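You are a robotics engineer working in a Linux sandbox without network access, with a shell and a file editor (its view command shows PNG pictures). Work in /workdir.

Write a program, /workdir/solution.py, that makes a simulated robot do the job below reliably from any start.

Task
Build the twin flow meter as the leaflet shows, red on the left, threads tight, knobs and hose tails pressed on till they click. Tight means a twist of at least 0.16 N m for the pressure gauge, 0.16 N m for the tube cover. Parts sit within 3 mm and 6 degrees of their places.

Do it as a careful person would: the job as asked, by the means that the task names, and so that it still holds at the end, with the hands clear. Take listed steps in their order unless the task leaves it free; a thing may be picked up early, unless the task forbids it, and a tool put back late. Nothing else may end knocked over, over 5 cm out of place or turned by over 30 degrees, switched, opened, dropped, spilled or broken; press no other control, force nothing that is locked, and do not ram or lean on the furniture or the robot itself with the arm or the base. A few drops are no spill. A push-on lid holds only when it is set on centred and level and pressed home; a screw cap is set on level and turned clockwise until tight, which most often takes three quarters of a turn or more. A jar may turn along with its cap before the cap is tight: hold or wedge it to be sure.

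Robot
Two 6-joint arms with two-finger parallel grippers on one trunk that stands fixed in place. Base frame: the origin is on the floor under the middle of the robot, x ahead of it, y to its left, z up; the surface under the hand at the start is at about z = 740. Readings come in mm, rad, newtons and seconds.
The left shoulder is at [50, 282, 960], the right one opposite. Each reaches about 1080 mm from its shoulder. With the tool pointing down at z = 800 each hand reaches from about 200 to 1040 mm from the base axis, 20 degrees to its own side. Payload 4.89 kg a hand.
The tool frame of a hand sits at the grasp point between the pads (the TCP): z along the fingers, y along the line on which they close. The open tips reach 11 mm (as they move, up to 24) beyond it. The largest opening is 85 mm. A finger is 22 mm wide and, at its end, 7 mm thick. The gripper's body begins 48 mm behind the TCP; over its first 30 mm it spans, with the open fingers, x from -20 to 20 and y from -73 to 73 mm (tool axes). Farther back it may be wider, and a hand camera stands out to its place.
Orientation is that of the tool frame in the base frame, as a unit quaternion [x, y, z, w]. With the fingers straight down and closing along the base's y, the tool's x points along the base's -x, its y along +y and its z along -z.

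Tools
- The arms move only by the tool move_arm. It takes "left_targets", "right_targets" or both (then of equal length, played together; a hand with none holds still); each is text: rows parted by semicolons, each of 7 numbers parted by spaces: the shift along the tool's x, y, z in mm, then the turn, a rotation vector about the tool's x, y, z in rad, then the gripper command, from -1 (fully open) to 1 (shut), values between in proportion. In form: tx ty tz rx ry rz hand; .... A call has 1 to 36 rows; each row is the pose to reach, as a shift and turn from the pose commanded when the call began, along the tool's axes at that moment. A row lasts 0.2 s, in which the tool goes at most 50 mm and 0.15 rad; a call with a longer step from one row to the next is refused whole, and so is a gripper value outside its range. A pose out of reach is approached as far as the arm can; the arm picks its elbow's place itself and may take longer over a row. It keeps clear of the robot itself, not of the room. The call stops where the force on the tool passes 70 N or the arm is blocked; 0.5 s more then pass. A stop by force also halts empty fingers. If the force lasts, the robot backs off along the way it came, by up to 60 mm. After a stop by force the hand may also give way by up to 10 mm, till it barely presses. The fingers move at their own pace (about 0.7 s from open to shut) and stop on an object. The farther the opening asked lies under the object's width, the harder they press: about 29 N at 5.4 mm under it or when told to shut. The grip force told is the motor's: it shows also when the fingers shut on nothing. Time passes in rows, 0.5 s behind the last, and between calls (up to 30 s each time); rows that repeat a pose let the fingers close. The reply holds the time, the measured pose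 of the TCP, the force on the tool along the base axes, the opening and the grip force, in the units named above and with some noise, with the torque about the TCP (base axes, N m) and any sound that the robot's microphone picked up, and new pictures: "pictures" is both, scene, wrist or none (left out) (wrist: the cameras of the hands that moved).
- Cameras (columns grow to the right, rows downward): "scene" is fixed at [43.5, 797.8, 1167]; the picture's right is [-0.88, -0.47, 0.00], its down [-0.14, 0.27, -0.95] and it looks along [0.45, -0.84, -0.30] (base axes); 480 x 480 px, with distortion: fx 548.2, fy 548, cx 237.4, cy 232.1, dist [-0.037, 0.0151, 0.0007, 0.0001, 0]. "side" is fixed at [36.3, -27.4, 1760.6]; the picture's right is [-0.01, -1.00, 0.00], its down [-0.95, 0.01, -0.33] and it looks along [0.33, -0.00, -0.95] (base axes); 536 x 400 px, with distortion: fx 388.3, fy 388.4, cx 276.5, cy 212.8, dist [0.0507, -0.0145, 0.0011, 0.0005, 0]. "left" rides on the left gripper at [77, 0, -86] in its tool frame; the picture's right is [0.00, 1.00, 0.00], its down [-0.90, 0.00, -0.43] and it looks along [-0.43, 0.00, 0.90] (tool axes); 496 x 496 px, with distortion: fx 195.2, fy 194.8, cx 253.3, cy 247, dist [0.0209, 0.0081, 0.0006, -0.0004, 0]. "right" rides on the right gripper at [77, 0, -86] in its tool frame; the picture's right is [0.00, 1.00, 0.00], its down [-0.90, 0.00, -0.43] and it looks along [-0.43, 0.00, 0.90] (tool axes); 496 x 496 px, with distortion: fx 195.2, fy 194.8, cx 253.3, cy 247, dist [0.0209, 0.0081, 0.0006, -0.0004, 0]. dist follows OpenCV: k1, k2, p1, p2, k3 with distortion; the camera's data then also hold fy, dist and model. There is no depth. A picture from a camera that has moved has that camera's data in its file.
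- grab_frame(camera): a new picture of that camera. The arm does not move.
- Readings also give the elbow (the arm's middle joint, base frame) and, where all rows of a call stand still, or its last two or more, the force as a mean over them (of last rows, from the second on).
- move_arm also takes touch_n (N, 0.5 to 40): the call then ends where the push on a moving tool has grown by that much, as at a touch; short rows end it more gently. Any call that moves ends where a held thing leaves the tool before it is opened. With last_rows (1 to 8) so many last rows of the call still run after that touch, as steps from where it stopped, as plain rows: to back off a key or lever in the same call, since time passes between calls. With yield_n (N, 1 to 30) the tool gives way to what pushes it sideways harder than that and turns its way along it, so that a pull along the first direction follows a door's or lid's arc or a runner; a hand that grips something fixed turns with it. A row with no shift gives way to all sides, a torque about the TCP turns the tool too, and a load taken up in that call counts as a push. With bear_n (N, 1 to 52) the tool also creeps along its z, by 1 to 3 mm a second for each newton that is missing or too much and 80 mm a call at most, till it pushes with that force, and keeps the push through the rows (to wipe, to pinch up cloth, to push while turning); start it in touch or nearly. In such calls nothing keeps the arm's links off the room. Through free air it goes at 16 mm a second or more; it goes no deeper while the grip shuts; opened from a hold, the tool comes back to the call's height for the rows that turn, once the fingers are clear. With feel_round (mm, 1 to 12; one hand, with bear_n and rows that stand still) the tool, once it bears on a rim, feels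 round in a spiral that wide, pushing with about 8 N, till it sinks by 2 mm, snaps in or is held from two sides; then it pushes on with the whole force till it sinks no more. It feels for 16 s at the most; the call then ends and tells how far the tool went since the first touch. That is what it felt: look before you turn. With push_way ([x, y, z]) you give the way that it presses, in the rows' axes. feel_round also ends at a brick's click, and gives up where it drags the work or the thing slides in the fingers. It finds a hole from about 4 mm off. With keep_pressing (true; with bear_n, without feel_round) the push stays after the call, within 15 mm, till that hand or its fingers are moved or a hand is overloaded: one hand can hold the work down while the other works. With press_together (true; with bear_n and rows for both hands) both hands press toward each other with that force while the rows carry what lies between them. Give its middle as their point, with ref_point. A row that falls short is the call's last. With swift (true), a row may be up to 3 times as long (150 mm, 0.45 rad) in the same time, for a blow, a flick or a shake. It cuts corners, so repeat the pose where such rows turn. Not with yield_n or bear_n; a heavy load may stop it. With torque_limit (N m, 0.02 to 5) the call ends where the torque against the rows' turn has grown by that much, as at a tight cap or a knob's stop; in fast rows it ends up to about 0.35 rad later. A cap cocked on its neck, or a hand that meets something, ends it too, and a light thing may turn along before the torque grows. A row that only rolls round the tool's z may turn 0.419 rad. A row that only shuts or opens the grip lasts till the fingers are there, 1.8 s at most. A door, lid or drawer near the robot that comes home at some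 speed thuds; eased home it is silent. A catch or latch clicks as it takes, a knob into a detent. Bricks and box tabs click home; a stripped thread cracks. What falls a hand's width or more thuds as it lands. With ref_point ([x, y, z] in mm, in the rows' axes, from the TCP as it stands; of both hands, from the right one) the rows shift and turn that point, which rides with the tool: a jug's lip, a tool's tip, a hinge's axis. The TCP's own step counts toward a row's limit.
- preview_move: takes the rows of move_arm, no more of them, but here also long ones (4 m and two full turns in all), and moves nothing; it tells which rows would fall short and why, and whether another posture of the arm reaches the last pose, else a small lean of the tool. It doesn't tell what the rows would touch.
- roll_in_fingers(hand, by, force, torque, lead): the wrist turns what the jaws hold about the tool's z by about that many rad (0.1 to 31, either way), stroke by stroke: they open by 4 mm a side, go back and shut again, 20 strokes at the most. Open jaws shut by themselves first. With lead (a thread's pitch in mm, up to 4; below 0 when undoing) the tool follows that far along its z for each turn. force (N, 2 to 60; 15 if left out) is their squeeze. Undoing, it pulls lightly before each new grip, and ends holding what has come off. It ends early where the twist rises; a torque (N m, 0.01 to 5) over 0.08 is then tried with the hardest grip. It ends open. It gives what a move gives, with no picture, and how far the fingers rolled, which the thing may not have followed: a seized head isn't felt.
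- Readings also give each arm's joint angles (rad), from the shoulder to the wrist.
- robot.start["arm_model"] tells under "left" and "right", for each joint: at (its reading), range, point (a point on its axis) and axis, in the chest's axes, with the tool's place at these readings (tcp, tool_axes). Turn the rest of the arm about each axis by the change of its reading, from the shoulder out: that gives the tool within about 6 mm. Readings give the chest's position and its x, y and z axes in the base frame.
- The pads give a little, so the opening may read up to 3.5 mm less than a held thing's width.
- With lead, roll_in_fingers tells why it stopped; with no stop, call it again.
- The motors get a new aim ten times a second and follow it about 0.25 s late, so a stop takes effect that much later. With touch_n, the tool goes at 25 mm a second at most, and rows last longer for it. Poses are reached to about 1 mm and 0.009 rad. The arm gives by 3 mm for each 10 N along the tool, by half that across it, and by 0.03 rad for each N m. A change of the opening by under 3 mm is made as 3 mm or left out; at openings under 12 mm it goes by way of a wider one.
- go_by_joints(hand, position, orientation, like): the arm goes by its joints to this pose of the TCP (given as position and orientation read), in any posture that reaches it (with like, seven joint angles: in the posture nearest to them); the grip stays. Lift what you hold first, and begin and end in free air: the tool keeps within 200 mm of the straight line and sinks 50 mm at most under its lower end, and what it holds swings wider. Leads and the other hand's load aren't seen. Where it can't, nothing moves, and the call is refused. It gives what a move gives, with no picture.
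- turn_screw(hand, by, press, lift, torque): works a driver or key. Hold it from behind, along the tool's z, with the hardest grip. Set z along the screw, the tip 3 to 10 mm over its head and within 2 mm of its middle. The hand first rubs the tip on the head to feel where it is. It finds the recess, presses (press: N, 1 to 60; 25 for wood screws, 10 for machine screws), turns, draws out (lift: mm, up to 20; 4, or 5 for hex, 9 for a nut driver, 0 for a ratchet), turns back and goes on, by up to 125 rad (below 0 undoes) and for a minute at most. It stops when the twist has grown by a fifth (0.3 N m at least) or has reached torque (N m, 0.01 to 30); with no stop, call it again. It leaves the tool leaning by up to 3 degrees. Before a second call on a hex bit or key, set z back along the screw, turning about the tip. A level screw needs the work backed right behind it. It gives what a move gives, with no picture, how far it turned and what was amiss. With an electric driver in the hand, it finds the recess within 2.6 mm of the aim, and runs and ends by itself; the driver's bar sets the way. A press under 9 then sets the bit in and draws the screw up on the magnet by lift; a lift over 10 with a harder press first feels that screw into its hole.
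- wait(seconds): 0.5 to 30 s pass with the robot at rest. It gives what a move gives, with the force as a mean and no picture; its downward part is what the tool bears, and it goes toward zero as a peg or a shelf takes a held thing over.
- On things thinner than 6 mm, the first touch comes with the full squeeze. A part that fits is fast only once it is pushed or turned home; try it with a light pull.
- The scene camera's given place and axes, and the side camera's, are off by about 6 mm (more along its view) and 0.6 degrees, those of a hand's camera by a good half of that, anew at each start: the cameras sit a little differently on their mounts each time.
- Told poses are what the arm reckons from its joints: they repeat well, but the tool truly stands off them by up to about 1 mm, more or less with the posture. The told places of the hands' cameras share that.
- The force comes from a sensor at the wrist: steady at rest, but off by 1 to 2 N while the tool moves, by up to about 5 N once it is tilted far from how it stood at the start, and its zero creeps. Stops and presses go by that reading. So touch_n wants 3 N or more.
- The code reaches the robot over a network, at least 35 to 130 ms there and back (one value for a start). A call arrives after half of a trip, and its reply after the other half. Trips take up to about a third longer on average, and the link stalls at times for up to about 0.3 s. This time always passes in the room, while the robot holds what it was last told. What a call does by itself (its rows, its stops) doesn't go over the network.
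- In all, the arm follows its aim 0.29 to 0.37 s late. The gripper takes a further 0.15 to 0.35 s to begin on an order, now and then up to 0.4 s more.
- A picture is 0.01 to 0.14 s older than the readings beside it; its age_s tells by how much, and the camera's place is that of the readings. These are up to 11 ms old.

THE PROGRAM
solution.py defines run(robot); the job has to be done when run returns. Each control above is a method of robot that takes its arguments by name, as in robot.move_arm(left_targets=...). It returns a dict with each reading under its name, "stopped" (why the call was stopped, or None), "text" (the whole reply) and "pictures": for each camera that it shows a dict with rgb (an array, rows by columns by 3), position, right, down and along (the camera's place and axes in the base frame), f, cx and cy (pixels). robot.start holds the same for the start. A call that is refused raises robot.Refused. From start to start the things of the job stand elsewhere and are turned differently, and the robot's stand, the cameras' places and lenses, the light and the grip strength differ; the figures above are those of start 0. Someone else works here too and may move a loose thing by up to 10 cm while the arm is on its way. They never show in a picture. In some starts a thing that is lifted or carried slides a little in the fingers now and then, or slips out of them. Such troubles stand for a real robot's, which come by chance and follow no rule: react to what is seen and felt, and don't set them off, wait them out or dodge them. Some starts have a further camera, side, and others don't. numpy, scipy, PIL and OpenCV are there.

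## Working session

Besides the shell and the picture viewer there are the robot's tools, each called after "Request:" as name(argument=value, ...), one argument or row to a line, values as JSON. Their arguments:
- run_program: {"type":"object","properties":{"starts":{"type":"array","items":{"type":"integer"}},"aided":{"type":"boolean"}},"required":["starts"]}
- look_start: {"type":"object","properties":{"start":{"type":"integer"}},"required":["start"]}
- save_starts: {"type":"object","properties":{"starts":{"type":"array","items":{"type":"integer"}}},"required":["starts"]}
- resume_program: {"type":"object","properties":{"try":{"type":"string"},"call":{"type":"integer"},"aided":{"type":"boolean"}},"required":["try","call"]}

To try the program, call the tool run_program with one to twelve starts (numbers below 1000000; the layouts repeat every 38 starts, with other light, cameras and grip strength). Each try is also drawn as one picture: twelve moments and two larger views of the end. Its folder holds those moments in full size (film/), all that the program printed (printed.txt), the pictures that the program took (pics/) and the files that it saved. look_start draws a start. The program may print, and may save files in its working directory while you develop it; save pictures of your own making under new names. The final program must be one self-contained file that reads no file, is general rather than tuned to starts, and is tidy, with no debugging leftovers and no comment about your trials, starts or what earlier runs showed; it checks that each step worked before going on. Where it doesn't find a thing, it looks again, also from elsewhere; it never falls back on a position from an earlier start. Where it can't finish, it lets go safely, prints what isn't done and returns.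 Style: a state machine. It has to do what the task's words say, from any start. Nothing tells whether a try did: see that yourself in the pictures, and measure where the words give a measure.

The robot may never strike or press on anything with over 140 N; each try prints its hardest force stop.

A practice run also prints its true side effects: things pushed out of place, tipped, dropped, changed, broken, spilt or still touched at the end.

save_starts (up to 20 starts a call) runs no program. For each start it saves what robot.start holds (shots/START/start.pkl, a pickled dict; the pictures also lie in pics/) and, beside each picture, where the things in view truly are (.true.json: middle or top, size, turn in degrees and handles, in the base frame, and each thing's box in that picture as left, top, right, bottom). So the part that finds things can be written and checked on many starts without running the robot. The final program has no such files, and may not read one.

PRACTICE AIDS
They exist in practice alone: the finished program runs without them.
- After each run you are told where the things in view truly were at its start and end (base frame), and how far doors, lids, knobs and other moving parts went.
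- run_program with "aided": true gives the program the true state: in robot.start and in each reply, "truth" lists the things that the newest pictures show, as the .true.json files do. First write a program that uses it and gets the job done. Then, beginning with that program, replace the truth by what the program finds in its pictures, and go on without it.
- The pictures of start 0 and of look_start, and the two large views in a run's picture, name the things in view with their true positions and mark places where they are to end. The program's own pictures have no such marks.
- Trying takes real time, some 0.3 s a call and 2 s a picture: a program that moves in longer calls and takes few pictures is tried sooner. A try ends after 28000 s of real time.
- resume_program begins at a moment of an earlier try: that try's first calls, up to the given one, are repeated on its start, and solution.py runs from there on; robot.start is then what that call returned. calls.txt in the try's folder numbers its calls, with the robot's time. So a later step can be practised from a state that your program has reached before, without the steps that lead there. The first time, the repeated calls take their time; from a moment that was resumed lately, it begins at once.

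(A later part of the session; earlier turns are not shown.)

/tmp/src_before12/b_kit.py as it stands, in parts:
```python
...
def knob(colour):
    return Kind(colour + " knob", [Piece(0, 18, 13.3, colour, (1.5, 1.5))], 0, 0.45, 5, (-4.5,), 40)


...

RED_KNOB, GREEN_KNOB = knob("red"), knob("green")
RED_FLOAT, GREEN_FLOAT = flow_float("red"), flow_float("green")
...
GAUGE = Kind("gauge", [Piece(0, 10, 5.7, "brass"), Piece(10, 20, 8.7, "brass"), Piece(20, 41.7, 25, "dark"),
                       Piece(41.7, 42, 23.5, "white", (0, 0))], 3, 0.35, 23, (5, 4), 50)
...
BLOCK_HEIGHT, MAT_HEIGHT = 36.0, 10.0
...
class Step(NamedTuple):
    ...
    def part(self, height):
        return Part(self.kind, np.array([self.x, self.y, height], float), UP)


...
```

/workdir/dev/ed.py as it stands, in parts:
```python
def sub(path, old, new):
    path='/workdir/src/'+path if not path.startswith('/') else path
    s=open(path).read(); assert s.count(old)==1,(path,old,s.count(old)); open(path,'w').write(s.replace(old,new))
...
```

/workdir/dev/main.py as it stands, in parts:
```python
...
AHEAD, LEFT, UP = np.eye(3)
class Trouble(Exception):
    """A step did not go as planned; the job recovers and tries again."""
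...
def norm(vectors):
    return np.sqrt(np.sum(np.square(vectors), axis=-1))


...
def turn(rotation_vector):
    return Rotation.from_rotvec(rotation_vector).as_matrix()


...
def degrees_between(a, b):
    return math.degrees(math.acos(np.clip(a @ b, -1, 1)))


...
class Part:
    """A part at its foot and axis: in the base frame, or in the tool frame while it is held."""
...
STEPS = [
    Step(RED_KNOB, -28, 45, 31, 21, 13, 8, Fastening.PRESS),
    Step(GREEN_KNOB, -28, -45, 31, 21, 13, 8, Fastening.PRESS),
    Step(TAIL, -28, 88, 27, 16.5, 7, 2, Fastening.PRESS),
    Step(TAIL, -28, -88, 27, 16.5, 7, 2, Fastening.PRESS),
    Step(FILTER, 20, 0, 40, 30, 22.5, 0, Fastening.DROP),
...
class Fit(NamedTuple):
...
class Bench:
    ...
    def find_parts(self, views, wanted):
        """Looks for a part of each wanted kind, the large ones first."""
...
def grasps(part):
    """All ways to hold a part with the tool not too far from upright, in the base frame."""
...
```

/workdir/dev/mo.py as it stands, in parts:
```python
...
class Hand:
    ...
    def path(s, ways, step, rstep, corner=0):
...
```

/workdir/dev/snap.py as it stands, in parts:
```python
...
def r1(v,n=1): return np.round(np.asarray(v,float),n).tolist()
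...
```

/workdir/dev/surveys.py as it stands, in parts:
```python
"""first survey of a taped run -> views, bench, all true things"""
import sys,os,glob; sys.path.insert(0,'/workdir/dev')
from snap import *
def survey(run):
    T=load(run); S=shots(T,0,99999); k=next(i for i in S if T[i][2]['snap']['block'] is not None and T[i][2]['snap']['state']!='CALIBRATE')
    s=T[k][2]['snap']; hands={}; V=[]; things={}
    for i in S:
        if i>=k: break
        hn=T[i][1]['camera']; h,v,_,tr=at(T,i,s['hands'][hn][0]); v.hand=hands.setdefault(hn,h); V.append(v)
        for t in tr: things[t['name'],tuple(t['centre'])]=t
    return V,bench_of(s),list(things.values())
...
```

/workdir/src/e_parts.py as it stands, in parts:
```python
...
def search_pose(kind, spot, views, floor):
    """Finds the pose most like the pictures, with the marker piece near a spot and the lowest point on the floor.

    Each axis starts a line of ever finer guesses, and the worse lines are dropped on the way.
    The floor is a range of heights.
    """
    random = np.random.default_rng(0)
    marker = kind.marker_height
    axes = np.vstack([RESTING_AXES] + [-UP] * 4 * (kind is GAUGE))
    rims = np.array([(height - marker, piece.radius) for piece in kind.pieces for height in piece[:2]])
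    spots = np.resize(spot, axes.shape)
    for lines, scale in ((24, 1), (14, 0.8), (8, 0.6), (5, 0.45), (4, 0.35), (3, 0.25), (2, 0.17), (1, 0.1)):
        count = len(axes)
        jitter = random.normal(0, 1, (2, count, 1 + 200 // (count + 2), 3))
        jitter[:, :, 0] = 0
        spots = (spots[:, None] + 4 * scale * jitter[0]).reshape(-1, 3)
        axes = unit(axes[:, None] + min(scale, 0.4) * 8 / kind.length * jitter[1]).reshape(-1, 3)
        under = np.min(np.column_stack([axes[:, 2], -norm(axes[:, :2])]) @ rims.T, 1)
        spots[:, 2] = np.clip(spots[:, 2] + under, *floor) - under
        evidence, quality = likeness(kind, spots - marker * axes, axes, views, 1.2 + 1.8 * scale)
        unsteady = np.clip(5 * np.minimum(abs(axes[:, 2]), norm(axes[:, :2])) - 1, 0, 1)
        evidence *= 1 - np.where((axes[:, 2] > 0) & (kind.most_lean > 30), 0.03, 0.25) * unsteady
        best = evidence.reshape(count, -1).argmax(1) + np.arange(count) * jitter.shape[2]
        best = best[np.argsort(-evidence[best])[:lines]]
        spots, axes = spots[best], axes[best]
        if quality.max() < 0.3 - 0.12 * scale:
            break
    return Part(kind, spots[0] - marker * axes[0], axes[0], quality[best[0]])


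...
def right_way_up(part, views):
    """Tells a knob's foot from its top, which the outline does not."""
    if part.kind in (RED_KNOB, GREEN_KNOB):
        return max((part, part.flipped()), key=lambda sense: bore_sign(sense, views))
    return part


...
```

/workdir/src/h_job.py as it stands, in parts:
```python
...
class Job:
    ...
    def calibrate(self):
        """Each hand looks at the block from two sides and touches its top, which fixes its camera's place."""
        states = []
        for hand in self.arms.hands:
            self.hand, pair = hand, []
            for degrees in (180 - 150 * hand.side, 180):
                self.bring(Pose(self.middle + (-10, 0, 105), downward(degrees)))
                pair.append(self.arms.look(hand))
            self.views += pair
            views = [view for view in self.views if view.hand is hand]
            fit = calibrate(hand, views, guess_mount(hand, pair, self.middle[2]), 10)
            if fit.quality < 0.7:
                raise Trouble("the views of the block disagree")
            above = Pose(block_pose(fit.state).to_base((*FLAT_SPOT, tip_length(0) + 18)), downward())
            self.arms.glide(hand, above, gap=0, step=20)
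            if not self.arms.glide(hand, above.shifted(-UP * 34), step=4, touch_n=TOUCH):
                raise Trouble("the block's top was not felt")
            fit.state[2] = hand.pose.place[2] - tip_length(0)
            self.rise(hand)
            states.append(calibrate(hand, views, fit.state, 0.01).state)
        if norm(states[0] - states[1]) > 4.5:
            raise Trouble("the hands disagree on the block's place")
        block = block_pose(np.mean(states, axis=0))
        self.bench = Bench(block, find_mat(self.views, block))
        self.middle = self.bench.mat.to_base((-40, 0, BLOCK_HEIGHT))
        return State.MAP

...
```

```bash
cd /workdir; export OMP_NUM_THREADS=1 OPENBLAS_NUM_THREADS=1; python3 - <<'E'
import sys; sys.path.insert(0,'/workdir/dev')
from ed import *
sub('e_parts.py','''    The floor is a range of heights.
''','''    The floor is a range of heights. A leaning pose counts less, but for the gauge and for a knob on an edge.
''')
sub('e_parts.py','''    spots = np.resize(spot, axes.shape)
''','''    spots = np.resize(spot, axes.shape)
    may_lean = kind is GAUGE or (kind in KNOBS and np.ptp(floor) > MAT_HEIGHT)
''')
sub('e_parts.py','''np.where((axes[:, 2] > 0) & (kind.most_lean > 30), 0.03, 0.25)''','''np.where((axes[:, 2] > 0) & may_lean, 0.03, 0.25)''')
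sub('e_parts.py','''    if part.kind in (RED_KNOB, GREEN_KNOB):''','''    if part.kind in KNOBS:''')
sub('b_kit.py','''RED_KNOB, GREEN_KNOB = knob("red"), knob("green")''','''KNOBS = RED_KNOB, GREEN_KNOB = knob("red"), knob("green")''')
E
bash dev/try.sh
cat > dev/t_knob.py <<'E'
import sys,re,ast; sys.path.insert(0,'/workdir/dev')
from surveys import *
for run in sys.argv[1:]:
    V,b,_=survey(run); old=[p for p in b.loose if p.kind in KNOBS]; b.loose=[]
    b.find_parts(V,list(KNOBS)); out=[]
    for o in old:
        p=next((p for p in b.loose if p.kind is o.kind),None)
        if p is None or norm(p.middle-o.middle)>0.8 or degrees_between(p.axis,o.axis)>4:
            out.append((o.kind.name,r1(o.middle),round(o.lean),round(float(o.quality),2),'->',p and (r1(p.middle),round(p.lean),round(float(p.quality),2))))
    print(run,*out,flush=True)
E
(ls runs | grep -E '^0(24|25|28|29|30)_' | sort -r | timeout 560 xargs -P2 -n6 python3 dev/t_knob.py > /tmp/knob.txt 2>&1); wc -l /tmp/knob.txt; grep -e '->' -e Error /tmp/knob.txt
```

```text
2167 dev/main.py
48 /tmp/knob.txt
030_start344 ('green knob', [311.6, 187.1, 762.7], 35, 0.87, '->', ([312.1, 187.6, 758.5], 0, 0.8))
030_start343 ('green knob', [273.7, 209.1, 755.2], 26, 0.96, '->', ([273.6, 209.4, 754.4], 22, 0.96))
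030_start348 ('red knob', [224.9, -188.3, 755.2], 34, 0.96, '->', ([224.6, -188.4, 754.7], 33, 0.96))
029_start340 ('red knob', [272.1, -7.5, 751.6], 39, 0.81, '->', ([272.0, -8.6, 749.0], 0, 0.77))
028_start328 ('red knob', [226.1, -198.9, 754.8], 28, 0.97, '->', ([226.0, -198.9, 754.8], 21, 0.97))
025_start280 ('green knob', [224.0, 142.9, 754.2], 22, 0.95, '->', ([223.6, 143.0, 754.2], 30, 0.94))
```

Request:
run_program(
  starts=[352,353,354,355,356,357,358,359,360,361],
)

```text
start 352: the program ran to its end; ended at 699 s after 516 calls; force stops 0; side effects: none; picture: runs/031_start352/film.png
truly, at the start (base frame, mm): sintered filter middle [278.0, 6.0, 749.0], turned -28.0 degrees; flow tube middle [498.0, 160.0, 792.0], turned -90.0 degrees; red float middle [510.0, -167.0, 745.0], turned -2.0 degrees; flow tube middle [498.0, -60.0, 792.0], turned -90.0 degrees; green float middle [265.0, 45.0, 745.0], turned 92.0 degrees; pressure gauge middle [495.0, 50.0, 775.0], turned -90.0 degrees; tube cover middle [349.0, 204.0, 769.0], turned -38.0 degrees; red valve knob middle [323.0, -92.0, 759.0], turned -179.0 degrees; hose tail middle [422.0, 267.0, 754.0], turned -170.0 degrees; tube cover middle [385.0, -142.0, 769.0], turned 0.0 degrees; green valve knob middle [287.0, 287.0, 759.0], turned -123.0 degrees; hose tail middle [430.0, -93.0, 775.0], turned -90.0 degrees; light wall switch middle [736.0, 170.0, 1148.0], turned to 8.0 degrees (shut -8.0, open 8.0); room light switch middle [736.0, 370.0, 1148.0], turned to 8.0 degrees (shut -8.0, open 8.0); retaining knob middle [373.0, -323.0, 836.0], turned -90.0 degrees; flow meter leaflet middle [642.0, 50.0, 873.0], turned -90.0 degrees
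truly, at the end (base frame, mm): sintered filter middle [390.0, 48.0, 795.0], turned -21.0 degrees; flow tube middle [394.0, -17.0, 828.0], turned -120.0 degrees; red float middle [394.0, 115.0, 817.0], turned 121.0 degrees; flow tube middle [394.0, 115.0, 828.0], turned -75.0 degrees; green float middle [394.0, -18.0, 817.0], turned 47.0 degrees; pressure gauge middle [390.0, 49.0, 827.0], turned -84.0 degrees; tube cover middle [395.0, 115.0, 838.0], turned 130.0 degrees; red valve knob middle [342.0, 95.0, 803.0], turned -164.0 degrees; hose tail middle [341.0, -38.0, 811.0], turned 75.0 degrees; tube cover middle [393.0, -17.0, 838.0], turned -107.0 degrees; green valve knob middle [342.0, 5.0, 803.0], turned -139.0 degrees; hose tail middle [343.0, 138.0, 811.0], turned -60.0 degrees; retaining knob middle [373.0, -407.0, 836.0], turned -90.0 degrees; wire liner middle [490.0, 380.0, 794.0], turned -90.0 degrees; torch leaflet middle [642.0, 485.0, 873.0], turned -90.0 degrees; burnt drive roll middle [373.0, -407.0, 815.0], turned -90.0 degrees
truly, parts that move: light wall switch turns from -8 (shut) to 8 (open) degrees: 8 at the start, 8 to 8 on the way, 8 at the end; room light switch turns from -8 (shut) to 8 (open) degrees: 8 at the start, 8 to 8 on the way, 8 at the end
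set_down: the part slipped out of the fingers
The flow meter is built.

start 353: the program ran to its end; ended at 592 s after 444 calls; force stops 0; side effects: none; picture: runs/031_start353/film.png
truly, at the start (base frame, mm): sintered filter middle [274.0, 90.0, 759.0], turned -22.0 degrees; flow tube middle [448.0, 60.0, 792.0], turned -90.0 degrees; red float middle [251.0, -62.0, 759.0], turned 128.0 degrees; flow tube middle [448.0, -160.0, 792.0], turned -90.0 degrees; green float middle [412.0, 13.0, 759.0], turned -167.0 degrees; pressure gauge middle [427.0, -72.0, 768.0], turned -61.0 degrees; tube cover middle [440.0, 125.0, 801.0], turned -90.0 degrees; red valve knob middle [291.0, -204.0, 759.0], turned -74.0 degrees; hose tail middle [330.0, 115.0, 758.0], turned -40.0 degrees; tube cover middle [440.0, -225.0, 801.0], turned -90.0 degrees; green valve knob middle [221.0, 147.0, 749.0], turned -30.0 degrees; hose tail middle [352.0, -210.0, 758.0], turned -81.0 degrees; wire drive leaflet middle [592.0, -485.0, 873.0], turned -90.0 degrees; wire liner middle [440.0, 280.0, 794.0], turned -90.0 degrees; push-on nozzle middle [430.0, 210.0, 780.0], turned -90.0 degrees; torch leaflet middle [592.0, 385.0, 873.0], turned -90.0 degrees
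truly, at the end (base frame, mm): sintered filter middle [340.0, -50.0, 795.0], turned -21.0 degrees; flow tube middle [344.0, -116.0, 828.0], turned -105.0 degrees; red float middle [344.0, 18.0, 817.0], turned 171.0 degrees; flow tube middle [344.0, 17.0, 828.0], turned -60.0 degrees; green float middle [344.0, -115.0, 817.0], turned 180.0 degrees; pressure gauge middle [340.0, -50.0, 827.0], turned -23.0 degrees; tube cover middle [344.0, 16.0, 838.0], turned -98.0 degrees; red valve knob middle [292.0, -5.0, 803.0], turned -74.0 degrees; hose tail middle [293.0, 38.0, 811.0], turned 120.0 degrees; tube cover middle [344.0, -116.0, 838.0], turned -65.0 degrees; green valve knob middle [292.0, -95.0, 803.0], turned -75.0 degrees; hose tail middle [292.0, -138.0, 811.0], turned -135.0 degrees; retaining knob middle [323.0, -423.0, 836.0], turned -90.0 degrees; retaining knob middle [323.0, -507.0, 836.0], turned -90.0 degrees; wire drive leaflet middle [592.0, -485.0, 873.0], turned -90.0 degrees; rusty drive roll middle [323.0, -423.0, 815.0], turned -90.0 degrees
The flow meter is built.

start 354: the program ran to its end; ended at 597 s after 432 calls; force stops 0; side effects: none; picture: runs/031_start354/film.png
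truly, at the start (base frame, mm): sintered filter middle [345.0, 130.0, 759.0], turned 85.0 degrees; flow tube middle [548.0, 210.0, 792.0], turned -90.0 degrees; red float middle [312.0, -115.0, 749.0], turned -115.0 degrees; flow tube middle [548.0, -10.0, 792.0], turned -90.0 degrees; green float middle [345.0, 173.0, 759.0], turned -10.0 degrees; pressure gauge middle [553.0, 43.0, 771.0], turned 180.0 degrees; tube cover middle [372.0, 252.0, 769.0], turned -20.0 degrees; red valve knob middle [394.0, -82.0, 759.0], turned -132.0 degrees; hose tail middle [511.0, 258.0, 758.0], turned -13.0 degrees; tube cover middle [540.0, -75.0, 801.0], turned -90.0 degrees; green valve knob middle [335.0, 319.0, 754.0], turned -116.0 degrees; hose tail middle [460.0, -96.0, 758.0], turned -35.0 degrees; light wall switch middle [786.0, 220.0, 1148.0], turned to 8.0 degrees (shut -8.0, open 8.0); retaining knob middle [423.0, -273.0, 836.0], turned -90.0 degrees; wire liner middle [540.0, 430.0, 794.0], turned -90.0 degrees; new drive roll middle [490.0, -161.0, 757.0], turned -56.0 degrees
truly, at the end (base frame, mm): sintered filter middle [440.0, 100.0, 795.0], turned 63.0 degrees; flow tube middle [445.0, 165.0, 828.0], turned -91.0 degrees; red float middle [446.0, 165.0, 817.0], turned -67.0 degrees; flow tube middle [444.0, 33.0, 828.0], turned -91.0 degrees; green float middle [444.0, 33.0, 817.0], turned -61.0 degrees; pressure gauge middle [441.0, 99.0, 827.0], turned -173.0 degrees; tube cover middle [444.0, 33.0, 838.0], turned 110.0 degrees; red valve knob middle [394.0, 145.0, 803.0], turned -164.0 degrees; hose tail middle [394.0, 188.0, 811.0], turned 119.0 degrees; tube cover middle [446.0, 165.0, 838.0], turned -52.0 degrees; green valve knob middle [392.0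, 55.0, 803.0], turned -127.0 degrees; hose tail middle [391.0, 12.0, 811.0], turned -107.0 degrees; wire liner middle [540.0, 430.0, 794.0], turned -90.0 degrees; retaining knob middle [423.0, -357.0, 836.0], turned -90.0 degrees; torch leaflet middle [692.0, 535.0, 873.0], turned -90.0 degrees; push-on nozzle middle [530.0, 360.0, 780.0], turned -90.0 degrees
truly, parts that move: light wall switch turns from -8 (shut) to 8 (open) degrees: 8 at the start, 8 to 8 on the way, 8 at the end
The flow meter is built.

start 355: the program ran to its end; ended at 591 s after 444 calls; force stops 0; side effects: none; picture: runs/031_start355/film.png
truly, at the start (base frame, mm): sintered filter middle [473.0, -163.0, 759.0], turned -176.0 degrees; flow tube middle [548.0, 110.0, 792.0], turned -90.0 degrees; red float middle [429.0, -146.0, 759.0], turned 141.0 degrees; flow tube middle [548.0, -110.0, 792.0], turned -90.0 degrees; green float middle [477.0, 275.0, 759.0], turned -169.0 degrees; pressure gauge middle [545.0, 0.0, 775.0], turned -90.0 degrees; tube cover middle [540.0, 175.0, 801.0], turned -90.0 degrees; red valve knob middle [373.0, -162.0, 759.0], turned -118.0 degrees; hose tail middle [447.0, 193.0, 758.0], turned -69.0 degrees; tube cover middle [564.0, -259.0, 768.0], turned 6.0 degrees; green valve knob middle [371.0, 185.0, 759.0], turned 75.0 degrees; hose tail middle [532.0, -52.0, 758.0], turned -72.0 degrees; light wall switch middle [786.0, 120.0, 1148.0], turned to 8.0 degrees (shut -8.0, open 8.0); retaining knob middle [423.0, -373.0, 836.0], turned -90.0 degrees; push-on nozzle middle [530.0, 260.0, 780.0], turned -90.0 degrees; room light switch middle [786.0, 320.0, 1148.0], turned to 8.0 degrees (shut -8.0, open 8.0)
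truly, at the end (base frame, mm): sintered filter middle [442.0, -1.0, 795.0], turned -172.0 degrees; flow tube middle [443.0, -66.0, 828.0], turned -106.0 degrees; red float middle [445.0, 65.0, 817.0], turned 121.0 degrees; flow tube middle [446.0, 65.0, 828.0], turned -76.0 degrees; green float middle [444.0, -67.0, 817.0], turned 129.0 degrees; pressure gauge middle [441.0, -1.0, 827.0], turned -82.0 degrees; tube cover middle [446.0, 65.0, 838.0], turned -99.0 degrees; red valve knob middle [394.0, 45.0, 803.0], turned -92.0 degrees; hose tail middle [395.0, 88.0, 811.0], turned 117.0 degrees; tube cover middle [443.0, -67.0, 838.0], turned -113.0 degrees; green valve knob middle [392.0, -45.0, 803.0], turned 43.0 degrees; hose tail middle [391.0, -88.0, 811.0], turned -119.0 degrees; retaining knob middle [423.0, -457.0, 836.0], turned -90.0 degrees; retaining knob middle [423.0, -373.0, 836.0], turned -90.0 degrees; torch leaflet middle [692.0, 435.0, 873.0], turned -90.0 degrees; wire drive leaflet middle [692.0, -435.0, 873.0], turned -90.0 degrees
truly, parts that move: light wall switch turns from -8 (shut) to 8 (open) degrees: 8 at the start, 8 to 8 on the way, 8 at the end; room light switch turns from -8 (shut) to 8 (open) degrees: 8 at the start, 8 to 8 on the way, 8 at the end
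The flow meter is built.

start 356: the program ran to its end; ended at 704 s after 518 calls; force stops 0; side effects: none; picture: runs/031_start356/film.png
truly, at the start (base frame, mm): sintered filter middle [409.0, 217.0, 745.0], turned 174.0 degrees; flow tube middle [448.0, 110.0, 792.0], turned -90.0 degrees; red float middle [392.0, -155.0, 759.0], turned 58.0 degrees; flow tube middle [448.0, -110.0, 792.0], turned -90.0 degrees; green float middle [467.0, 215.0, 749.0], turned 150.0 degrees; pressure gauge middle [445.0, 0.0, 775.0], turned -90.0 degrees; tube cover middle [440.0, 175.0, 801.0], turned -90.0 degrees; red valve knob middle [224.0, -83.0, 754.0], turned -146.0 degrees; hose tail middle [380.0, 170.0, 758.0], turned 28.0 degrees; tube cover middle [264.0, -162.0, 769.0], turned 163.0 degrees; green valve knob middle [223.0, 144.0, 754.0], turned 144.0 degrees; hose tail middle [413.0, -97.0, 758.0], turned -63.0 degrees; light wall switch middle [686.0, 120.0, 1148.0], turned to 8.0 degrees (shut -8.0, open 8.0); room light switch middle [686.0, 320.0, 1148.0], turned to 8.0 degrees (shut -8.0, open 8.0); wire drive leaflet middle [593.0, -434.0, 873.0], turned -90.0 degrees; wire liner middle [440.0, 330.0, 794.0], turned -90.0 degrees
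truly, at the end (base frame, mm): sintered filter middle [341.0, 0.0, 795.0], turned 175.0 degrees; flow tube middle [344.0, -66.0, 828.0], turned -120.0 degrees; red float middle [345.0, 65.0, 817.0], turned 106.0 degrees; flow tube middle [345.0, 66.0, 828.0], turned -75.0 degrees; green float middle [344.0, -66.0, 817.0], turned 120.0 degrees; pressure gauge middle [340.0, 0.0, 827.0], turned -68.0 degrees; tube cover middle [345.0, 66.0, 838.0], turned -95.0 degrees; red valve knob middle [293.0, 45.0, 803.0], turned -106.0 degrees; hose tail middle [292.0, -88.0, 811.0], turned 105.0 degrees; tube cover middle [344.0, -66.0, 838.0], turned -113.0 degrees; green valve knob middle [292.0, -45.0, 803.0], turned 108.0 degrees; hose tail middle [293.0, 88.0, 811.0], turned 120.0 degrees; retaining knob middle [323.0, -457.0, 836.0], turned -90.0 degrees; retaining knob middle [323.0, -373.0, 836.0], turned -90.0 degrees; wire drive leaflet middle [593.0, -434.0, 873.0], turned -90.0 degrees; torch leaflet middle [592.0, 435.0, 873.0], turned -90.0 degrees
truly, parts that move: light wall switch turns from -8 (shut) to 8 (open) degrees: 8 at the start, 8 to 8 on the way, 8 at the end; room light switch turns from -8 (shut) to 8 (open) degrees: 8 at the start, 8 to 8 on the way, 8 at the end
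The flow meter is built.

start 357: the program ran to its end; ended at 640 s after 444 calls; force stops 0; side effects: none; picture: runs/031_start357/film.png
truly, at the start (base frame, mm): sintered filter middle [315.0, 68.0, 749.0], turned -72.0 degrees; flow tube middle [548.0, 160.0, 792.0], turned -90.0 degrees; red float middle [399.0, -162.0, 749.0], turned -91.0 degrees; flow tube middle [548.0, -60.0, 792.0], turned -90.0 degrees; green float middle [469.0, 241.0, 759.0], turned -146.0 degrees; pressure gauge middle [535.0, 99.0, 771.0], turned -62.0 degrees; tube cover middle [361.0, 295.0, 768.0], turned 151.0 degrees; red valve knob middle [328.0, -170.0, 754.0], turned -105.0 degrees; hose tail middle [411.0, 190.0, 758.0], turned 30.0 degrees; tube cover middle [540.0, -125.0, 801.0], turned -90.0 degrees; green valve knob middle [335.0, 207.0, 759.0], turned -16.0 degrees; hose tail middle [461.0, -118.0, 758.0], turned 1.0 degrees; room light switch middle [786.0, 370.0, 1148.0], turned to 8.0 degrees (shut -8.0, open 8.0); torch leaflet middle [692.0, 485.0, 873.0], turned -90.0 degrees; wire liner middle [540.0, 380.0, 794.0], turned -90.0 degrees; wire drive leaflet middle [692.0, -385.0, 873.0], turned -90.0 degrees
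truly, at the end (base frame, mm): sintered filter middle [439.0, 50.0, 795.0], turned -95.0 degrees; flow tube middle [444.0, 115.0, 828.0], turned -85.0 degrees; red float middle [445.0, 116.0, 817.0], turned -65.0 degrees; flow tube middle [442.0, -16.0, 828.0], turned -90.0 degrees; green float middle [442.0, -16.0, 817.0], turned 157.0 degrees; pressure gauge middle [439.0, 50.0, 827.0], turned -71.0 degrees; tube cover middle [443.0, -16.0, 838.0], turned 130.0 degrees; red valve knob middle [392.0, 95.0, 803.0], turned -95.0 degrees; hose tail middle [390.0, -38.0, 811.0], turned 95.0 degrees; tube cover middle [444.0, 116.0, 838.0], turned -51.0 degrees; green valve knob middle [391.0, 5.0, 803.0], turned -58.0 degrees; hose tail middle [392.0, 138.0, 811.0], turned -81.0 degrees; retaining knob middle [423.0, -407.0, 836.0], turned -90.0 degrees; wire liner middle [540.0, 380.0, 794.0], turned -90.0 degrees; torch leaflet middle [692.0, 485.0, 873.0], turned -90.0 degrees; burnt drive roll middle [423.0, -407.0, 815.0], turned -90.0 degrees
truly, parts that move: room light switch turns from -8 (shut) to 8 (open) degrees: 8 at the start, 8 to 8 on the way, 8 at the end
seat: the right hose tail did not go in
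The flow meter is built.

start 358: the program ran to its end; ended at 619 s after 425 calls; force stops 0; side effects: none; picture: runs/031_start358/film.png
truly, at the start (base frame, mm): sintered filter middle [441.0, -144.0, 759.0], turned 1.0 degrees; flow tube middle [448.0, 110.0, 792.0], turned -90.0 degrees; red float middle [214.0, -142.0, 749.0], turned -144.0 degrees; flow tube middle [448.0, -110.0, 792.0], turned -90.0 degrees; green float middle [337.0, 317.0, 759.0], turned 13.0 degrees; pressure gauge middle [445.0, 0.0, 775.0], turned -90.0 degrees; tube cover middle [440.0, 175.0, 801.0], turned -90.0 degrees; red valve knob middle [238.0, -80.0, 759.0], turned 150.0 degrees; hose tail middle [281.0, 158.0, 758.0], turned -105.0 degrees; tube cover middle [313.0, -160.0, 769.0], turned 34.0 degrees; green valve knob middle [236.0, 235.0, 759.0], turned -111.0 degrees; hose tail middle [425.0, -73.0, 758.0], turned 127.0 degrees; light wall switch middle [686.0, 120.0, 1148.0], turned to 8.0 degrees (shut -8.0, open 8.0); wire liner middle [440.0, 330.0, 794.0], turned -90.0 degrees; push-on nozzle middle [430.0, 260.0, 780.0], turned -90.0 degrees; flow meter leaflet middle [592.0, 0.0, 873.0], turned -90.0 degrees
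truly, at the end (base frame, mm): sintered filter middle [341.0, 0.0, 795.0], turned 16.0 degrees; flow tube middle [345.0, -66.0, 828.0], turned -119.0 degrees; red float middle [343.0, 68.0, 817.0], turned -105.0 degrees; flow tube middle [343.0, 67.0, 828.0], turned -75.0 degrees; green float middle [345.0, -66.0, 817.0], turned -40.0 degrees; pressure gauge middle [340.0, 0.0, 827.0], turned -80.0 degrees; tube cover middle [344.0, 66.0, 838.0], turned -95.0 degrees; red valve knob middle [292.0, 45.0, 803.0], turned 150.0 degrees; hose tail middle [292.0, 88.0, 811.0], turned 113.0 degrees; tube cover middle [345.0, -66.0, 838.0], turned -110.0 degrees; green valve knob middle [292.0, -45.0, 803.0], turned -126.0 degrees; hose tail middle [293.0, -88.0, 811.0], turned -120.0 degrees; retaining knob middle [323.0, -457.0, 836.0], turned -90.0 degrees; retaining knob middle [323.0, -373.0, 836.0], turned -90.0 degrees; wire drive leaflet middle [592.0, -435.0, 873.0], turned -90.0 degrees; torch leaflet middle [592.0, 435.0, 873.0], turned -90.0 degrees
truly, parts that move: light wall switch turns from -8 (shut) to 8 (open) degrees: 8 at the start, 8 to 8 on the way, 8 at the end
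The flow meter is built.

start 359: the program ran to its end; ended at 708 s after 517 calls; force stops 0; side effects: none; picture: runs/031_start359/film.png
truly, at the start (base frame, mm): sintered filter middle [438.0, -203.0, 759.0], turned 48.0 degrees; flow tube middle [598.0, 60.0, 792.0], turned -90.0 degrees; red float middle [511.0, -216.0, 759.0], turned 12.0 degrees; flow tube middle [598.0, -160.0, 792.0], turned -90.0 degrees; green float middle [615.0, 181.0, 759.0], turned -58.0 degrees; pressure gauge middle [588.0, -91.0, 771.0], turned 96.0 degrees; tube cover middle [530.0, 166.0, 769.0], turned -89.0 degrees; red valve knob middle [391.0, -115.0, 759.0], turned -154.0 degrees; hose tail middle [530.0, 93.0, 775.0], turned -90.0 degrees; tube cover middle [590.0, -225.0, 801.0], turned -90.0 degrees; green valve knob middle [365.0, 58.0, 753.0], turned 81.0 degrees; hose tail middle [563.0, -158.0, 758.0], turned 56.0 degrees; retaining knob middle [473.0, -423.0, 836.0], turned -90.0 degrees; retaining knob middle [473.0, -507.0, 836.0], turned -90.0 degrees; rusty drive roll middle [473.0, -423.0, 815.0], turned -90.0 degrees; burnt drive roll middle [473.0, -507.0, 815.0], turned -90.0 degrees
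truly, at the end (base frame, mm): sintered filter middle [490.0, -51.0, 795.0], turned 61.0 degrees; flow tube middle [495.0, -115.0, 828.0], turned -84.0 degrees; red float middle [492.0, 17.0, 817.0], turned 29.0 degrees; flow tube middle [493.0, 17.0, 828.0], turned -75.0 degrees; green float middle [493.0, -116.0, 817.0], turned -73.0 degrees; pressure gauge middle [490.0, -50.0, 827.0], turned 118.0 degrees; tube cover middle [494.0, -116.0, 838.0], turned 99.0 degrees; red valve knob middle [442.0, -5.0, 803.0], turned -154.0 degrees; hose tail middle [442.0, 38.0, 811.0], turned -104.0 degrees; tube cover middle [494.0, 16.0, 838.0], turned -71.0 degrees; green valve knob middle [442.0, -95.0, 803.0], turned 111.0 degrees; hose tail middle [442.0, -138.0, 811.0], turned -119.0 degrees; retaining knob middle [473.0, -423.0, 836.0], turned -90.0 degrees; retaining knob middle [473.0, -507.0, 836.0], turned -90.0 degrees; wire drive leaflet middle [742.0, -485.0, 873.0], turned -90.0 degrees; rusty drive roll middle [473.0, -423.0, 815.0], turned -90.0 degrees
truly, parts that move: light wall switch turns from -8 (shut) to 8 (open) degrees: 8 at the start, 8 to 8 on the way, 8 at the end
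inspect: the red float is not where it was
The flow meter is built.

start 360: the program ran to its end; ended at 654 s after 473 calls; force stops 0; side effects: none; picture: runs/031_start360/film.png
truly, at the start (base frame, mm): sintered filter middle [448.0, -148.0, 759.0], turned 116.0 degrees; flow tube middle [498.0, 110.0, 792.0], turned -90.0 degrees; red float middle [349.0, 124.0, 759.0], turned -170.0 degrees; flow tube middle [498.0, -110.0, 792.0], turned -90.0 degrees; green float middle [281.0, 222.0, 749.0], turned 82.0 degrees; pressure gauge middle [495.0, 0.0, 775.0], turned -90.0 degrees; tube cover middle [360.0, 165.0, 769.0], turned -159.0 degrees; red valve knob middle [315.0, -193.0, 759.0], turned 120.0 degrees; hose tail middle [455.0, 163.0, 758.0], turned -85.0 degrees; tube cover middle [490.0, -175.0, 801.0], turned -90.0 degrees; green valve knob middle [276.0, 131.0, 755.0], turned 165.0 degrees; hose tail middle [402.0, -161.0, 758.0], turned -110.0 degrees; light wall switch middle [736.0, 120.0, 1148.0], turned to 8.0 degrees (shut -8.0, open 8.0); room light switch middle [736.0, 320.0, 1148.0], turned to 8.0 degrees (shut -8.0, open 8.0); flow meter leaflet middle [642.0, 0.0, 873.0], turned -90.0 degrees; wire drive leaflet middle [642.0, -435.0, 873.0], turned -90.0 degrees
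truly, at the end (base frame, mm): sintered filter middle [390.0, 0.0, 795.0], turned 144.0 degrees; flow tube middle [393.0, -66.0, 828.0], turned -105.0 degrees; red float middle [392.0, 66.0, 817.0], turned 156.0 degrees; flow tube middle [393.0, 66.0, 828.0], turned -75.0 degrees; green float middle [392.0, -66.0, 817.0], turned 13.0 degrees; pressure gauge middle [389.0, 0.0, 827.0], turned -80.0 degrees; tube cover middle [393.0, -66.0, 838.0], turned 110.0 degrees; red valve knob middle [341.0, 45.0, 803.0], turned 119.0 degrees; hose tail middle [341.0, -88.0, 811.0], turned -120.0 degrees; tube cover middle [393.0, 66.0, 838.0], turned -51.0 degrees; green valve knob middle [341.0, -45.0, 803.0], turned 176.0 degrees; hose tail middle [341.0, 88.0, 811.0], turned -104.0 degrees; retaining knob middle [373.0, -457.0, 836.0], turned -90.0 degrees; retaining knob middle [373.0, -373.0, 836.0], turned -90.0 degrees; burnt drive roll middle [373.0, -457.0, 815.0], turned -90.0 degrees; wire drive leaflet middle [642.0, -435.0, 873.0], turned -90.0 degrees
truly, parts that move: light wall switch turns from -8 (shut) to 8 (open) degrees: 8 at the start, 8 to 8 on the way, 8 at the end; room light switch turns from -8 (shut) to 8 (open) degrees: 8 at the start, 8 to 8 on the way, 8 at the end
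The flow meter is built.

start 361: the program ran to its end; ended at 669 s after 466 calls; force stops 0; side effects: none; picture: runs/031_start361/film.png
truly, at the start (base frame, mm): sintered filter middle [451.0, -180.0, 759.0], turned 107.0 degrees; flow tube middle [598.0, 60.0, 792.0], turned -90.0 degrees; red float middle [371.0, -42.0, 745.0], turned 89.0 degrees; flow tube middle [598.0, -160.0, 792.0], turned -90.0 degrees; green float middle [370.0, 158.0, 745.0], turned 83.0 degrees; pressure gauge middle [587.0, 2.0, 771.0], turned 102.0 degrees; tube cover middle [590.0, 125.0, 801.0], turned -90.0 degrees; red valve knob middle [396.0, -233.0, 759.0], turned 129.0 degrees; hose tail middle [431.0, 109.0, 758.0], turned -18.0 degrees; tube cover middle [565.0, -253.0, 769.0], turned -68.0 degrees; green valve knob middle [372.0, 22.0, 754.0], turned -58.0 degrees; hose tail middle [503.0, -197.0, 758.0], turned -110.0 degrees; retaining knob middle [473.0, -423.0, 836.0], turned -90.0 degrees; retaining knob middle [473.0, -507.0, 836.0], turned -90.0 degrees; rusty drive roll middle [473.0, -423.0, 815.0], turned -90.0 degrees; light wall switch middle [836.0, 70.0, 1148.0], turned to 8.0 degrees (shut -8.0, open 8.0)
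truly, at the end (base frame, mm): sintered filter middle [490.0, -50.0, 795.0], turned 115.0 degrees; flow tube middle [494.0, -116.0, 828.0], turned -105.0 degrees; red float middle [492.0, 16.0, 817.0], turned 83.0 degrees; flow tube middle [493.0, 17.0, 828.0], turned -75.0 degrees; green float middle [495.0, -116.0, 817.0], turned 5.0 degrees; pressure gauge middle [490.0, -50.0, 827.0], turned 110.0 degrees; tube cover middle [494.0, 16.0, 838.0], turned -98.0 degrees; red valve knob middle [442.0, -5.0, 803.0], turned 148.0 degrees; hose tail middle [442.0, 38.0, 811.0], turned 105.0 degrees; tube cover middle [494.0, -116.0, 838.0], turned -127.0 degrees; green valve knob middle [442.0, -95.0, 803.0], turned -124.0 degrees; hose tail middle [442.0, -138.0, 811.0], turned -120.0 degrees; retaining knob middle [473.0, -423.0, 836.0], turned -90.0 degrees; retaining knob middle [473.0, -507.0, 836.0], turned -90.0 degrees; wire drive leaflet middle [742.0, -485.0, 873.0], turned -90.0 degrees; rusty drive roll middle [473.0, -423.0, 815.0], turned -90.0 degrees
truly, parts that move: light wall switch turns from -8 (shut) to 8 (open) degrees: 8 at the start, 8 to 8 on the way, 8 at the end
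The flow meter is built.
```

```bash
cd /workdir; grep -E "^(SEAT|CHECK)|  block \[" runs/031_start355/log.txt | cut -c1-42 | paste - - | head -30; f=runs/031_start357/log.txt; n=$(grep -n TROUBLE $f | head -1 | cut -d: -f1); sed -n "$((n-26)),$((n+12))p" $f | cut -c1-200
```

```text
  block [419.2, 0.8, 785.8, 0.1] found [('	SEAT left red knob #57 t77 pic25 right
  block [419.1, 0.7, -0.2] q0.77	CHECK left red knob #66 t90 pic26 right
  block [419.0, 0.7, -0.2] q0.85	SEAT right green knob #83 t108 pic30 left
  block [419.6, 0.7, -0.2] q0.93	CHECK right green knob #91 t120 pic31 left
  block [419.6, 1.0, -0.1] q0.92	SEAT left hose tail #115 t147 pic35 right
  block [419.6, 0.2, -0.2] q0.86	CHECK left hose tail #124 t160 pic36 right
  block [419.4, 0.3, -0.1] q0.90	SEAT right hose tail #147 t187 pic40 left
  block [420.0, 1.7, 0.7] q0.78	CHECK right hose tail #156 t201 pic41 left
  block [419.5, 1.5, -0.1] q0.83	SEAT filter #173 t217 pic45 right
  block [418.7, 1.2, 0.0] q0.88	CHECK filter #180 t225 pic46 right
  block [419.2, 0.7, 0.2] q0.91	SEAT gauge #197 t241 pic50 right
  block [419.1, 1.1, -0.3] q0.87	CHECK gauge #226 t295 pic51 right
  block [418.7, 1.2, -0.1] q0.84	SEAT left flow tube #242 t309 pic55 right
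  block [418.3, 1.1, 0.1] q0.74	CHECK left flow tube #250 t320 pic56 right
  block [418.8, 1.1, 0.2] q0.83	SEAT right flow tube #267 t338 pic60 left
  block [419.1, 1.7, -0.5] q0.88	CHECK right flow tube #274 t347 pic61 left
  block [418.9, 1.1, -0.6] q0.88	SEAT left red float #291 t364 pic65 right
  block [418.6, 1.2, 0.1] q0.81	CHECK left red float #298 t373 pic66 right
  block [418.5, 0.5, -0.1] q0.89	SEAT right green float #316 t390 pic70 lef
  block [419.2, 1.5, -0.6] q0.82	CHECK right green float #323 t399 pic71 le
  block [419.1, 2.2, 0.0] q0.90	SEAT left tube cover #339 t414 pic75 left
  block [419.0, 1.6, -0.1] q0.90	  block [418.9, 1.3, -0.0] q0.87
CHECK left tube cover #371 t473 pic77 left	  block [419.0, 0.9, 0.0] q0.92
SEAT right tube cover #396 t505 pic81 left	  block [419.1, 1.8, -0.2] q0.87
  block [419.0, 1.6, -0.3] q0.87	CHECK right tube cover #412 t532 pic83 lef
  block [420.2, 0.8, -1.9] q0.92	CHECK right tube cover #440 t586 pic84 lef
  block [420.2, 0.3, -2.3] q0.89	
    #128 169.1 l3 [396.3, 264.5, 900.2] w27.5 F[-0.0, -1.0, 0.0] Tz0.02 
    #131 170.5 l3 [467.4, 144.1, 899.9] w27.5 F[-1.0, -0.0, 0.0] Tz0.03 
    #133 172.4 l5 [408.2, 190.4, 813.1] w27.5 F[-0.0, 0.0, 1.0] Tz0.02 
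  seen q0.73 no truth PASS_ON c39 tilt0 w17+10
PICK right hose tail #135 t172 pic40 left
    #136 174.3 l1 [408.4, 190.3, 814.1] w27.5 F[-0.0, -0.0, 0.0] Tz-0.02 
    #137 176.6 l8 [408.7, 190.2, 777.5] w27.5 F[-0.0, -0.0, 1.0] Tz0.02 {'touch_n': 4.0}
    #138 178.1 l1 [408.7, 190.1, 777.5] w18.9 F[-0.0, -0.0, 1.0] Tz0.01 
    #139 179.4 l3 [408.7, 190.0, 807.2] w18.9 F[0.0, -1.0, -0.0] Tz0.00 
HAND_OVER right hose tail #139 t179 pic40 left
    #140 183.2 l15 [479.6, 0.8, 935.3] w18.9 F[1.0, 4.0, -3.0] Tz-0.11 
    #141 185.3 r7 [479.3, -102.1, 1012.8] w21.1 F[1.0, -0.0, -1.0] Tz0.14 
    #142 186.6 r3 [479.5, -52.2, 960.6] w21.1 F[1.0, -1.0, -0.0] Tz0.12 
    #143 188.3 r5 [479.9, -39.6, 949.3] w21.1 F[1.0, -1.0, -1.0] Tz0.11 {'touch_n': 4.0}
    #144 189.6 r1 [479.8, -39.6, 949.2] w7.0 F[1.0, -1.0, -1.0] Tz0.13 
    #145 190.9 l1 [479.6, 1.0, 935.4] w31.4 F[1.0, 4.0, -3.0] Tz-0.10 
    #146 192.5 l4 [479.0, 50.6, 984.5] w31.7 F[1.0, 3.0, -3.0] Tz-0.07 
SEAT right hose tail #146 t192 pic40 right
    #147 194.7 l7 [551.0, 599.7, 1000.6] w31.4 F[-0.0, -0.0, 1.0] Tz0.03 
    #149 197.0 r8 [391.9, -37.1, 872.2] w7.0 F[0.0, 0.0, -0.0] Tz0.02 
  block [418.6, 49.6, -0.4] q0.77
  load no truth
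    #151 198.0 r1 [390.3, -38.5, 867.3] w7.0 F[0.0, 0.0, 0.0] Tz0.03 
    #152 199.5 r8 [390.4, -38.6, 861.4] w7.0 F[1.0, -0.0, 0.0] Tz0.03 {'touch_n': 4.0} stopped in row 5 (right hand): touch
    #153 200.8 r7 [391.3, -38.3, 861.4] w7.0 F[0.0, -0.0, 1.0] Tz0.02 {'touch_n': 8.0} stopped in row 4 (right hand): touch
    #154 218.1 r2 [387.8, -37.6, 859.3] w7.0 F[0.0, -4.0, 9.0] Tz0.01 {'bear_n': 8, 'feel_round': 4} the right tool went since the first touch: [-3.0, 0.5, -2.3]
  TROUBLE the right hose tail did not go in
RECOVER right hose tail #154 t218 pic41 right
    #156 221.7 r7 [387.1, -36.6, 930.5] w7.0 F[0.0, 0.0, -0.0] Tz0.00 
SEAT right hose tail #156 t222 pic41 right
    #158 224.2 r8 [390.4, 49.3, 860.1] w7.0 F[0.0, 0.0, 0.0] Tz0.01 
    #159 226.5 r10 [390.0, 49.7, 843.2] w7.0 F[1.0, 0.0, 1.0] Tz0.01 {'touch_n': 4.0} stopped in row 9 (right hand): touch
    #161 229.3 r10 [390.3, -37.9, 870.4] w7.0 F[0.0, -0.0, 0.0] Tz0.03 
  block [418.6, 50.0, -0.3] q0.77
  load no truth
    #163 230.3 r1 [390.3, -37.8, 864.9] w7.0 F[0.0, -0.0, 0.0] Tz0.02 
    #164 231.7 r8 [390.3, -38.1, 860.6] w7.0 F[0.0, 0.0, 1.0] Tz0.01 {'touch_n': 4.0} stopped in row 4 (right hand): touch
    #165 232.9 r7 [390.1, -38.0, 860.6] w7.0 F[0.0, 0.0, 1.0] Tz0.01 {'touch_n': 8.0} stopped in row 3 (right hand): touch
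    #166 249.5 r2 [393.8, -37.7, 845.7] w7.0 F[0.0, -0.0, 2.0] Tz0.01 {'bear_n': 8, 'feel_round': 4} the right tool went since the first touch: [2.8, 0.1, -14.9] stopped in row 2 (right hand): it sank
```

```bash
cd /workdir; sed -n '/^HAND_OVER right tube cover/,/^CHECK right tube cover #440/p' runs/031_start355/log.txt | cut -c1-175 | head -52
```

```text
HAND_OVER right tube cover #389 t490 pic81 right
    #390 494.6 r20 [480.7, 0.6, 968.1] w35.1 F[1.0, -1.0, -2.0] Tz0.09 
    #391 496.6 l7 [479.9, 111.2, 1060.4] w50.4 F[-0.0, 1.0, 2.0] Tz0.07 
    #392 497.9 l3 [481.4, 71.8, 1019.5] w50.4 F[0.0, 1.0, 2.0] Tz0.03 
    #393 500.3 l9 [480.5, 47.5, 996.1] w50.4 F[-0.0, 2.0, 2.0] Tz0.09 {'touch_n': 4.0}
    #394 502.4 l1 [480.8, 47.0, 997.1] w35.7 F[-0.0, 1.0, 5.0] Tz0.06 
    #395 503.6 r1 [480.5, 0.6, 968.4] w47.1 F[1.0, -1.0, -1.0] Tz0.11 
    #396 505.1 r4 [479.8, -49.0, 1018.5] w47.1 F[1.0, 0.0, -2.0] Tz0.12 
SEAT right tube cover #396 t505 pic81 left
    #397 507.2 r7 [549.7, -599.8, 1002.6] w47.1 F[0.0, 0.0, -1.0] Tz0.00 
    #399 509.7 l9 [390.3, 0.7, 899.6] w35.7 F[-0.0, 0.0, 0.0] Tz0.02 
    #400 511.7 l10 [390.8, 0.3, 886.2] w35.7 F[-0.0, -0.0, 1.0] Tz0.02 {'touch_n': 4.0} stopped in row 7 (left hand): touch
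    #402 514.5 l10 [443.4, -65.0, 983.0] w35.7 F[-0.0, -1.0, -0.0] Tz0.01 
  block [419.1, 1.8, -0.2] q0.87
  load no truth
    #404 515.4 l1 [443.1, -63.3, 978.3] w35.7 F[0.0, -0.0, -0.0] Tz0.00 
    #405 519.0 l15 [443.2, -64.9, 907.9] w35.7 F[0.0, -0.0, -0.0] Tz0.00 {'touch_n': 4.0}
  block [419.0, 1.6, -0.3] q0.87
  load no truth
    #407 520.0 l1 [442.9, -65.3, 903.6] w35.7 F[-0.0, 0.0, -0.0] Tz0.01 
    #408 521.4 l7 [442.5, -64.7, 898.0] w35.7 F[0.0, 0.0, 1.0] Tz0.01 {'touch_n': 4.0} stopped in row 4 (left hand): touch
    #409 522.8 l6 [442.6, -64.6, 897.9] w35.7 F[-0.0, -0.0, 1.0] Tz0.00 {'touch_n': 8.0} stopped in row 4 (left hand): touch
    #410 529.6 l2 [443.4, -66.9, 890.4] w35.1 F[-1.0, -0.0, 0.0] Tz0.00 {'bear_n': 8, 'feel_round': 4} the left tool went since the first touch: [0.9, -2.6, -7.8] stopped in r
RELEASE right tube cover #410 t530 pic83 left
    #411 530.9 l1 [443.4, -66.9, 890.4] w47.7 F[0.0, 0.0, 0.0] Tz0.01 
    #412 532.1 l3 [443.5, -67.1, 924.9] w47.7 F[0.0, 0.0, 0.0] Tz-0.01 
CHECK right tube cover #412 t532 pic83 left
    #413 533.2 l2 [443.0, -64.4, 933.6] w85.2 F[-0.0, 0.0, -0.0] Tz-0.02 
  block [420.2, 0.8, -1.9] q0.92
  seated True no truth
REGRASP right tube cover #414 t533 pic84 left
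    #415 535.5 l8 [443.0, -65.4, 927.8] w48.3 F[0.0, 0.0, 1.0] Tz0.01 
    #416 537.7 l8 [443.1, -65.6, 889.0] w48.3 F[-0.0, 0.0, 1.0] Tz0.02 {'touch_n': 4.0}
SCREW right tube cover #416 t538 pic84 left
    #417 538.8 l2 [442.9, -65.5, 887.9] w48.3 F[-0.0, -0.0, 1.0] Tz0.02 
    #418 540.8 l1 [442.8, -65.7, 888.1] w36.3 F[-1.0, -1.0, 1.0] Tz0.03 
    #419 544.5 l15 [441.8, -66.5, 886.8] w36.3 F[-4.0, -3.0, 1.0] Tz0.03 {'torque_limit': 0.1}
SCREW right tube cover #419 t544 pic84 left
    #420 546.3 l1 [441.7, -66.6, 886.8] w46.5 F[0.0, -0.0, 0.0] Tz0.00 
    #421 550.2 l16 [443.7, -64.8, 887.1] w46.5 F[0.0, -0.0, 0.0] Tz0.01 
    #422 551.0 l1 [443.5, -65.0, 887.3] w46.5 F[-0.0, -0.0, 0.0] Tz0.00 
    #423 552.9 l1 [442.2, -66.4, 887.8] w36.3 F[-4.0, -1.0, 0.0] Tz0.03 
    #424 557.3 l15 [442.4, -66.7, 886.3] w36.3 F[-2.0, -6.0, 0.0] Tz0.03 {'torque_limit': 0.1}
SCREW right tube cover #424 t557 pic84 left
    #425 559.0 l1 [442.4, -66.8, 886.3] w46.5 F[0.0, -0.0, 0.0] Tz0.02 
    #426 562.8 l16 [443.9, -64.7, 886.1] w46.5 F[-0.0, -0.0, 0.0] Tz0.02 
    #427 563.7 l1 [443.3, -65.2, 886.2] w46.5 F[0.0, -0.0, 0.0] Tz0.01 
    #428 565.7 l1 [442.4, -66.0, 886.6] w36.3 F[-3.0, -2.0, 1.0] Tz0.02 
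    #429 570.6 l15 [442.1, -66.5, 885.1] w36.3 F[-2.0, -6.0, 1.0] Tz0.05 {'torque_limit': 0.1}
SCREW right tube cover #429 t571 pic84 left
    #430 572.2 l1 [442.0, -66.6, 885.1] w46.5 F[0.0, -0.0, 0.0] Tz0.02 
    #431 576.1 l16 [444.0, -64.0, 884.7] w46.5 F[0.0, -0.0, 0.0] Tz0.01 
```

```bash
cd /workdir; export OMP_NUM_THREADS=1 OPENBLAS_NUM_THREADS=1; python3 - <<'E'
import sys; sys.path.insert(0,'/workdir/dev')
from ed import *
sub('h_job.py','''            if fit.quality < 0.7:
                raise Trouble("the views of the block disagree")
''','''            if fit.quality < 0.7:
                hand.mount = np.zeros(6)
                raise Trouble("the views of the block disagree")
''')
E
cat > dev/x_cal.py <<'E'


def SETUP(job):
    global search_block
    old=search_block; n=[0]
    def search_block(view,height):
        if job.hand is not None and job.bench is None:
            n[0]+=1
            if n[0]==2: return Fit(np.zeros(4),0)
        return old(view,height)
    job.steps[2:]=[]
E
bash dev/try.sh dev/x_cal.py; python3 - <<'E'
import sys; sys.path.insert(0,'/workdir/dev')
from main import *
for k in {s.kind for s in STEPS}:
    n=[sum(1 for _ in grasps(Part(k,np.array([400,0,760.]),turn(LEFT*math.radians(l))@UP))) for l in range(0,181,10)]
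    print(k.name,min(n))
E
```

```text
2168 dev/main.py
gauge 2072
green knob 2192
filter 1684
red float 3632
green float 3632
tube cover 2304
red knob 2192
flow tube 2304
hose tail 1524
```

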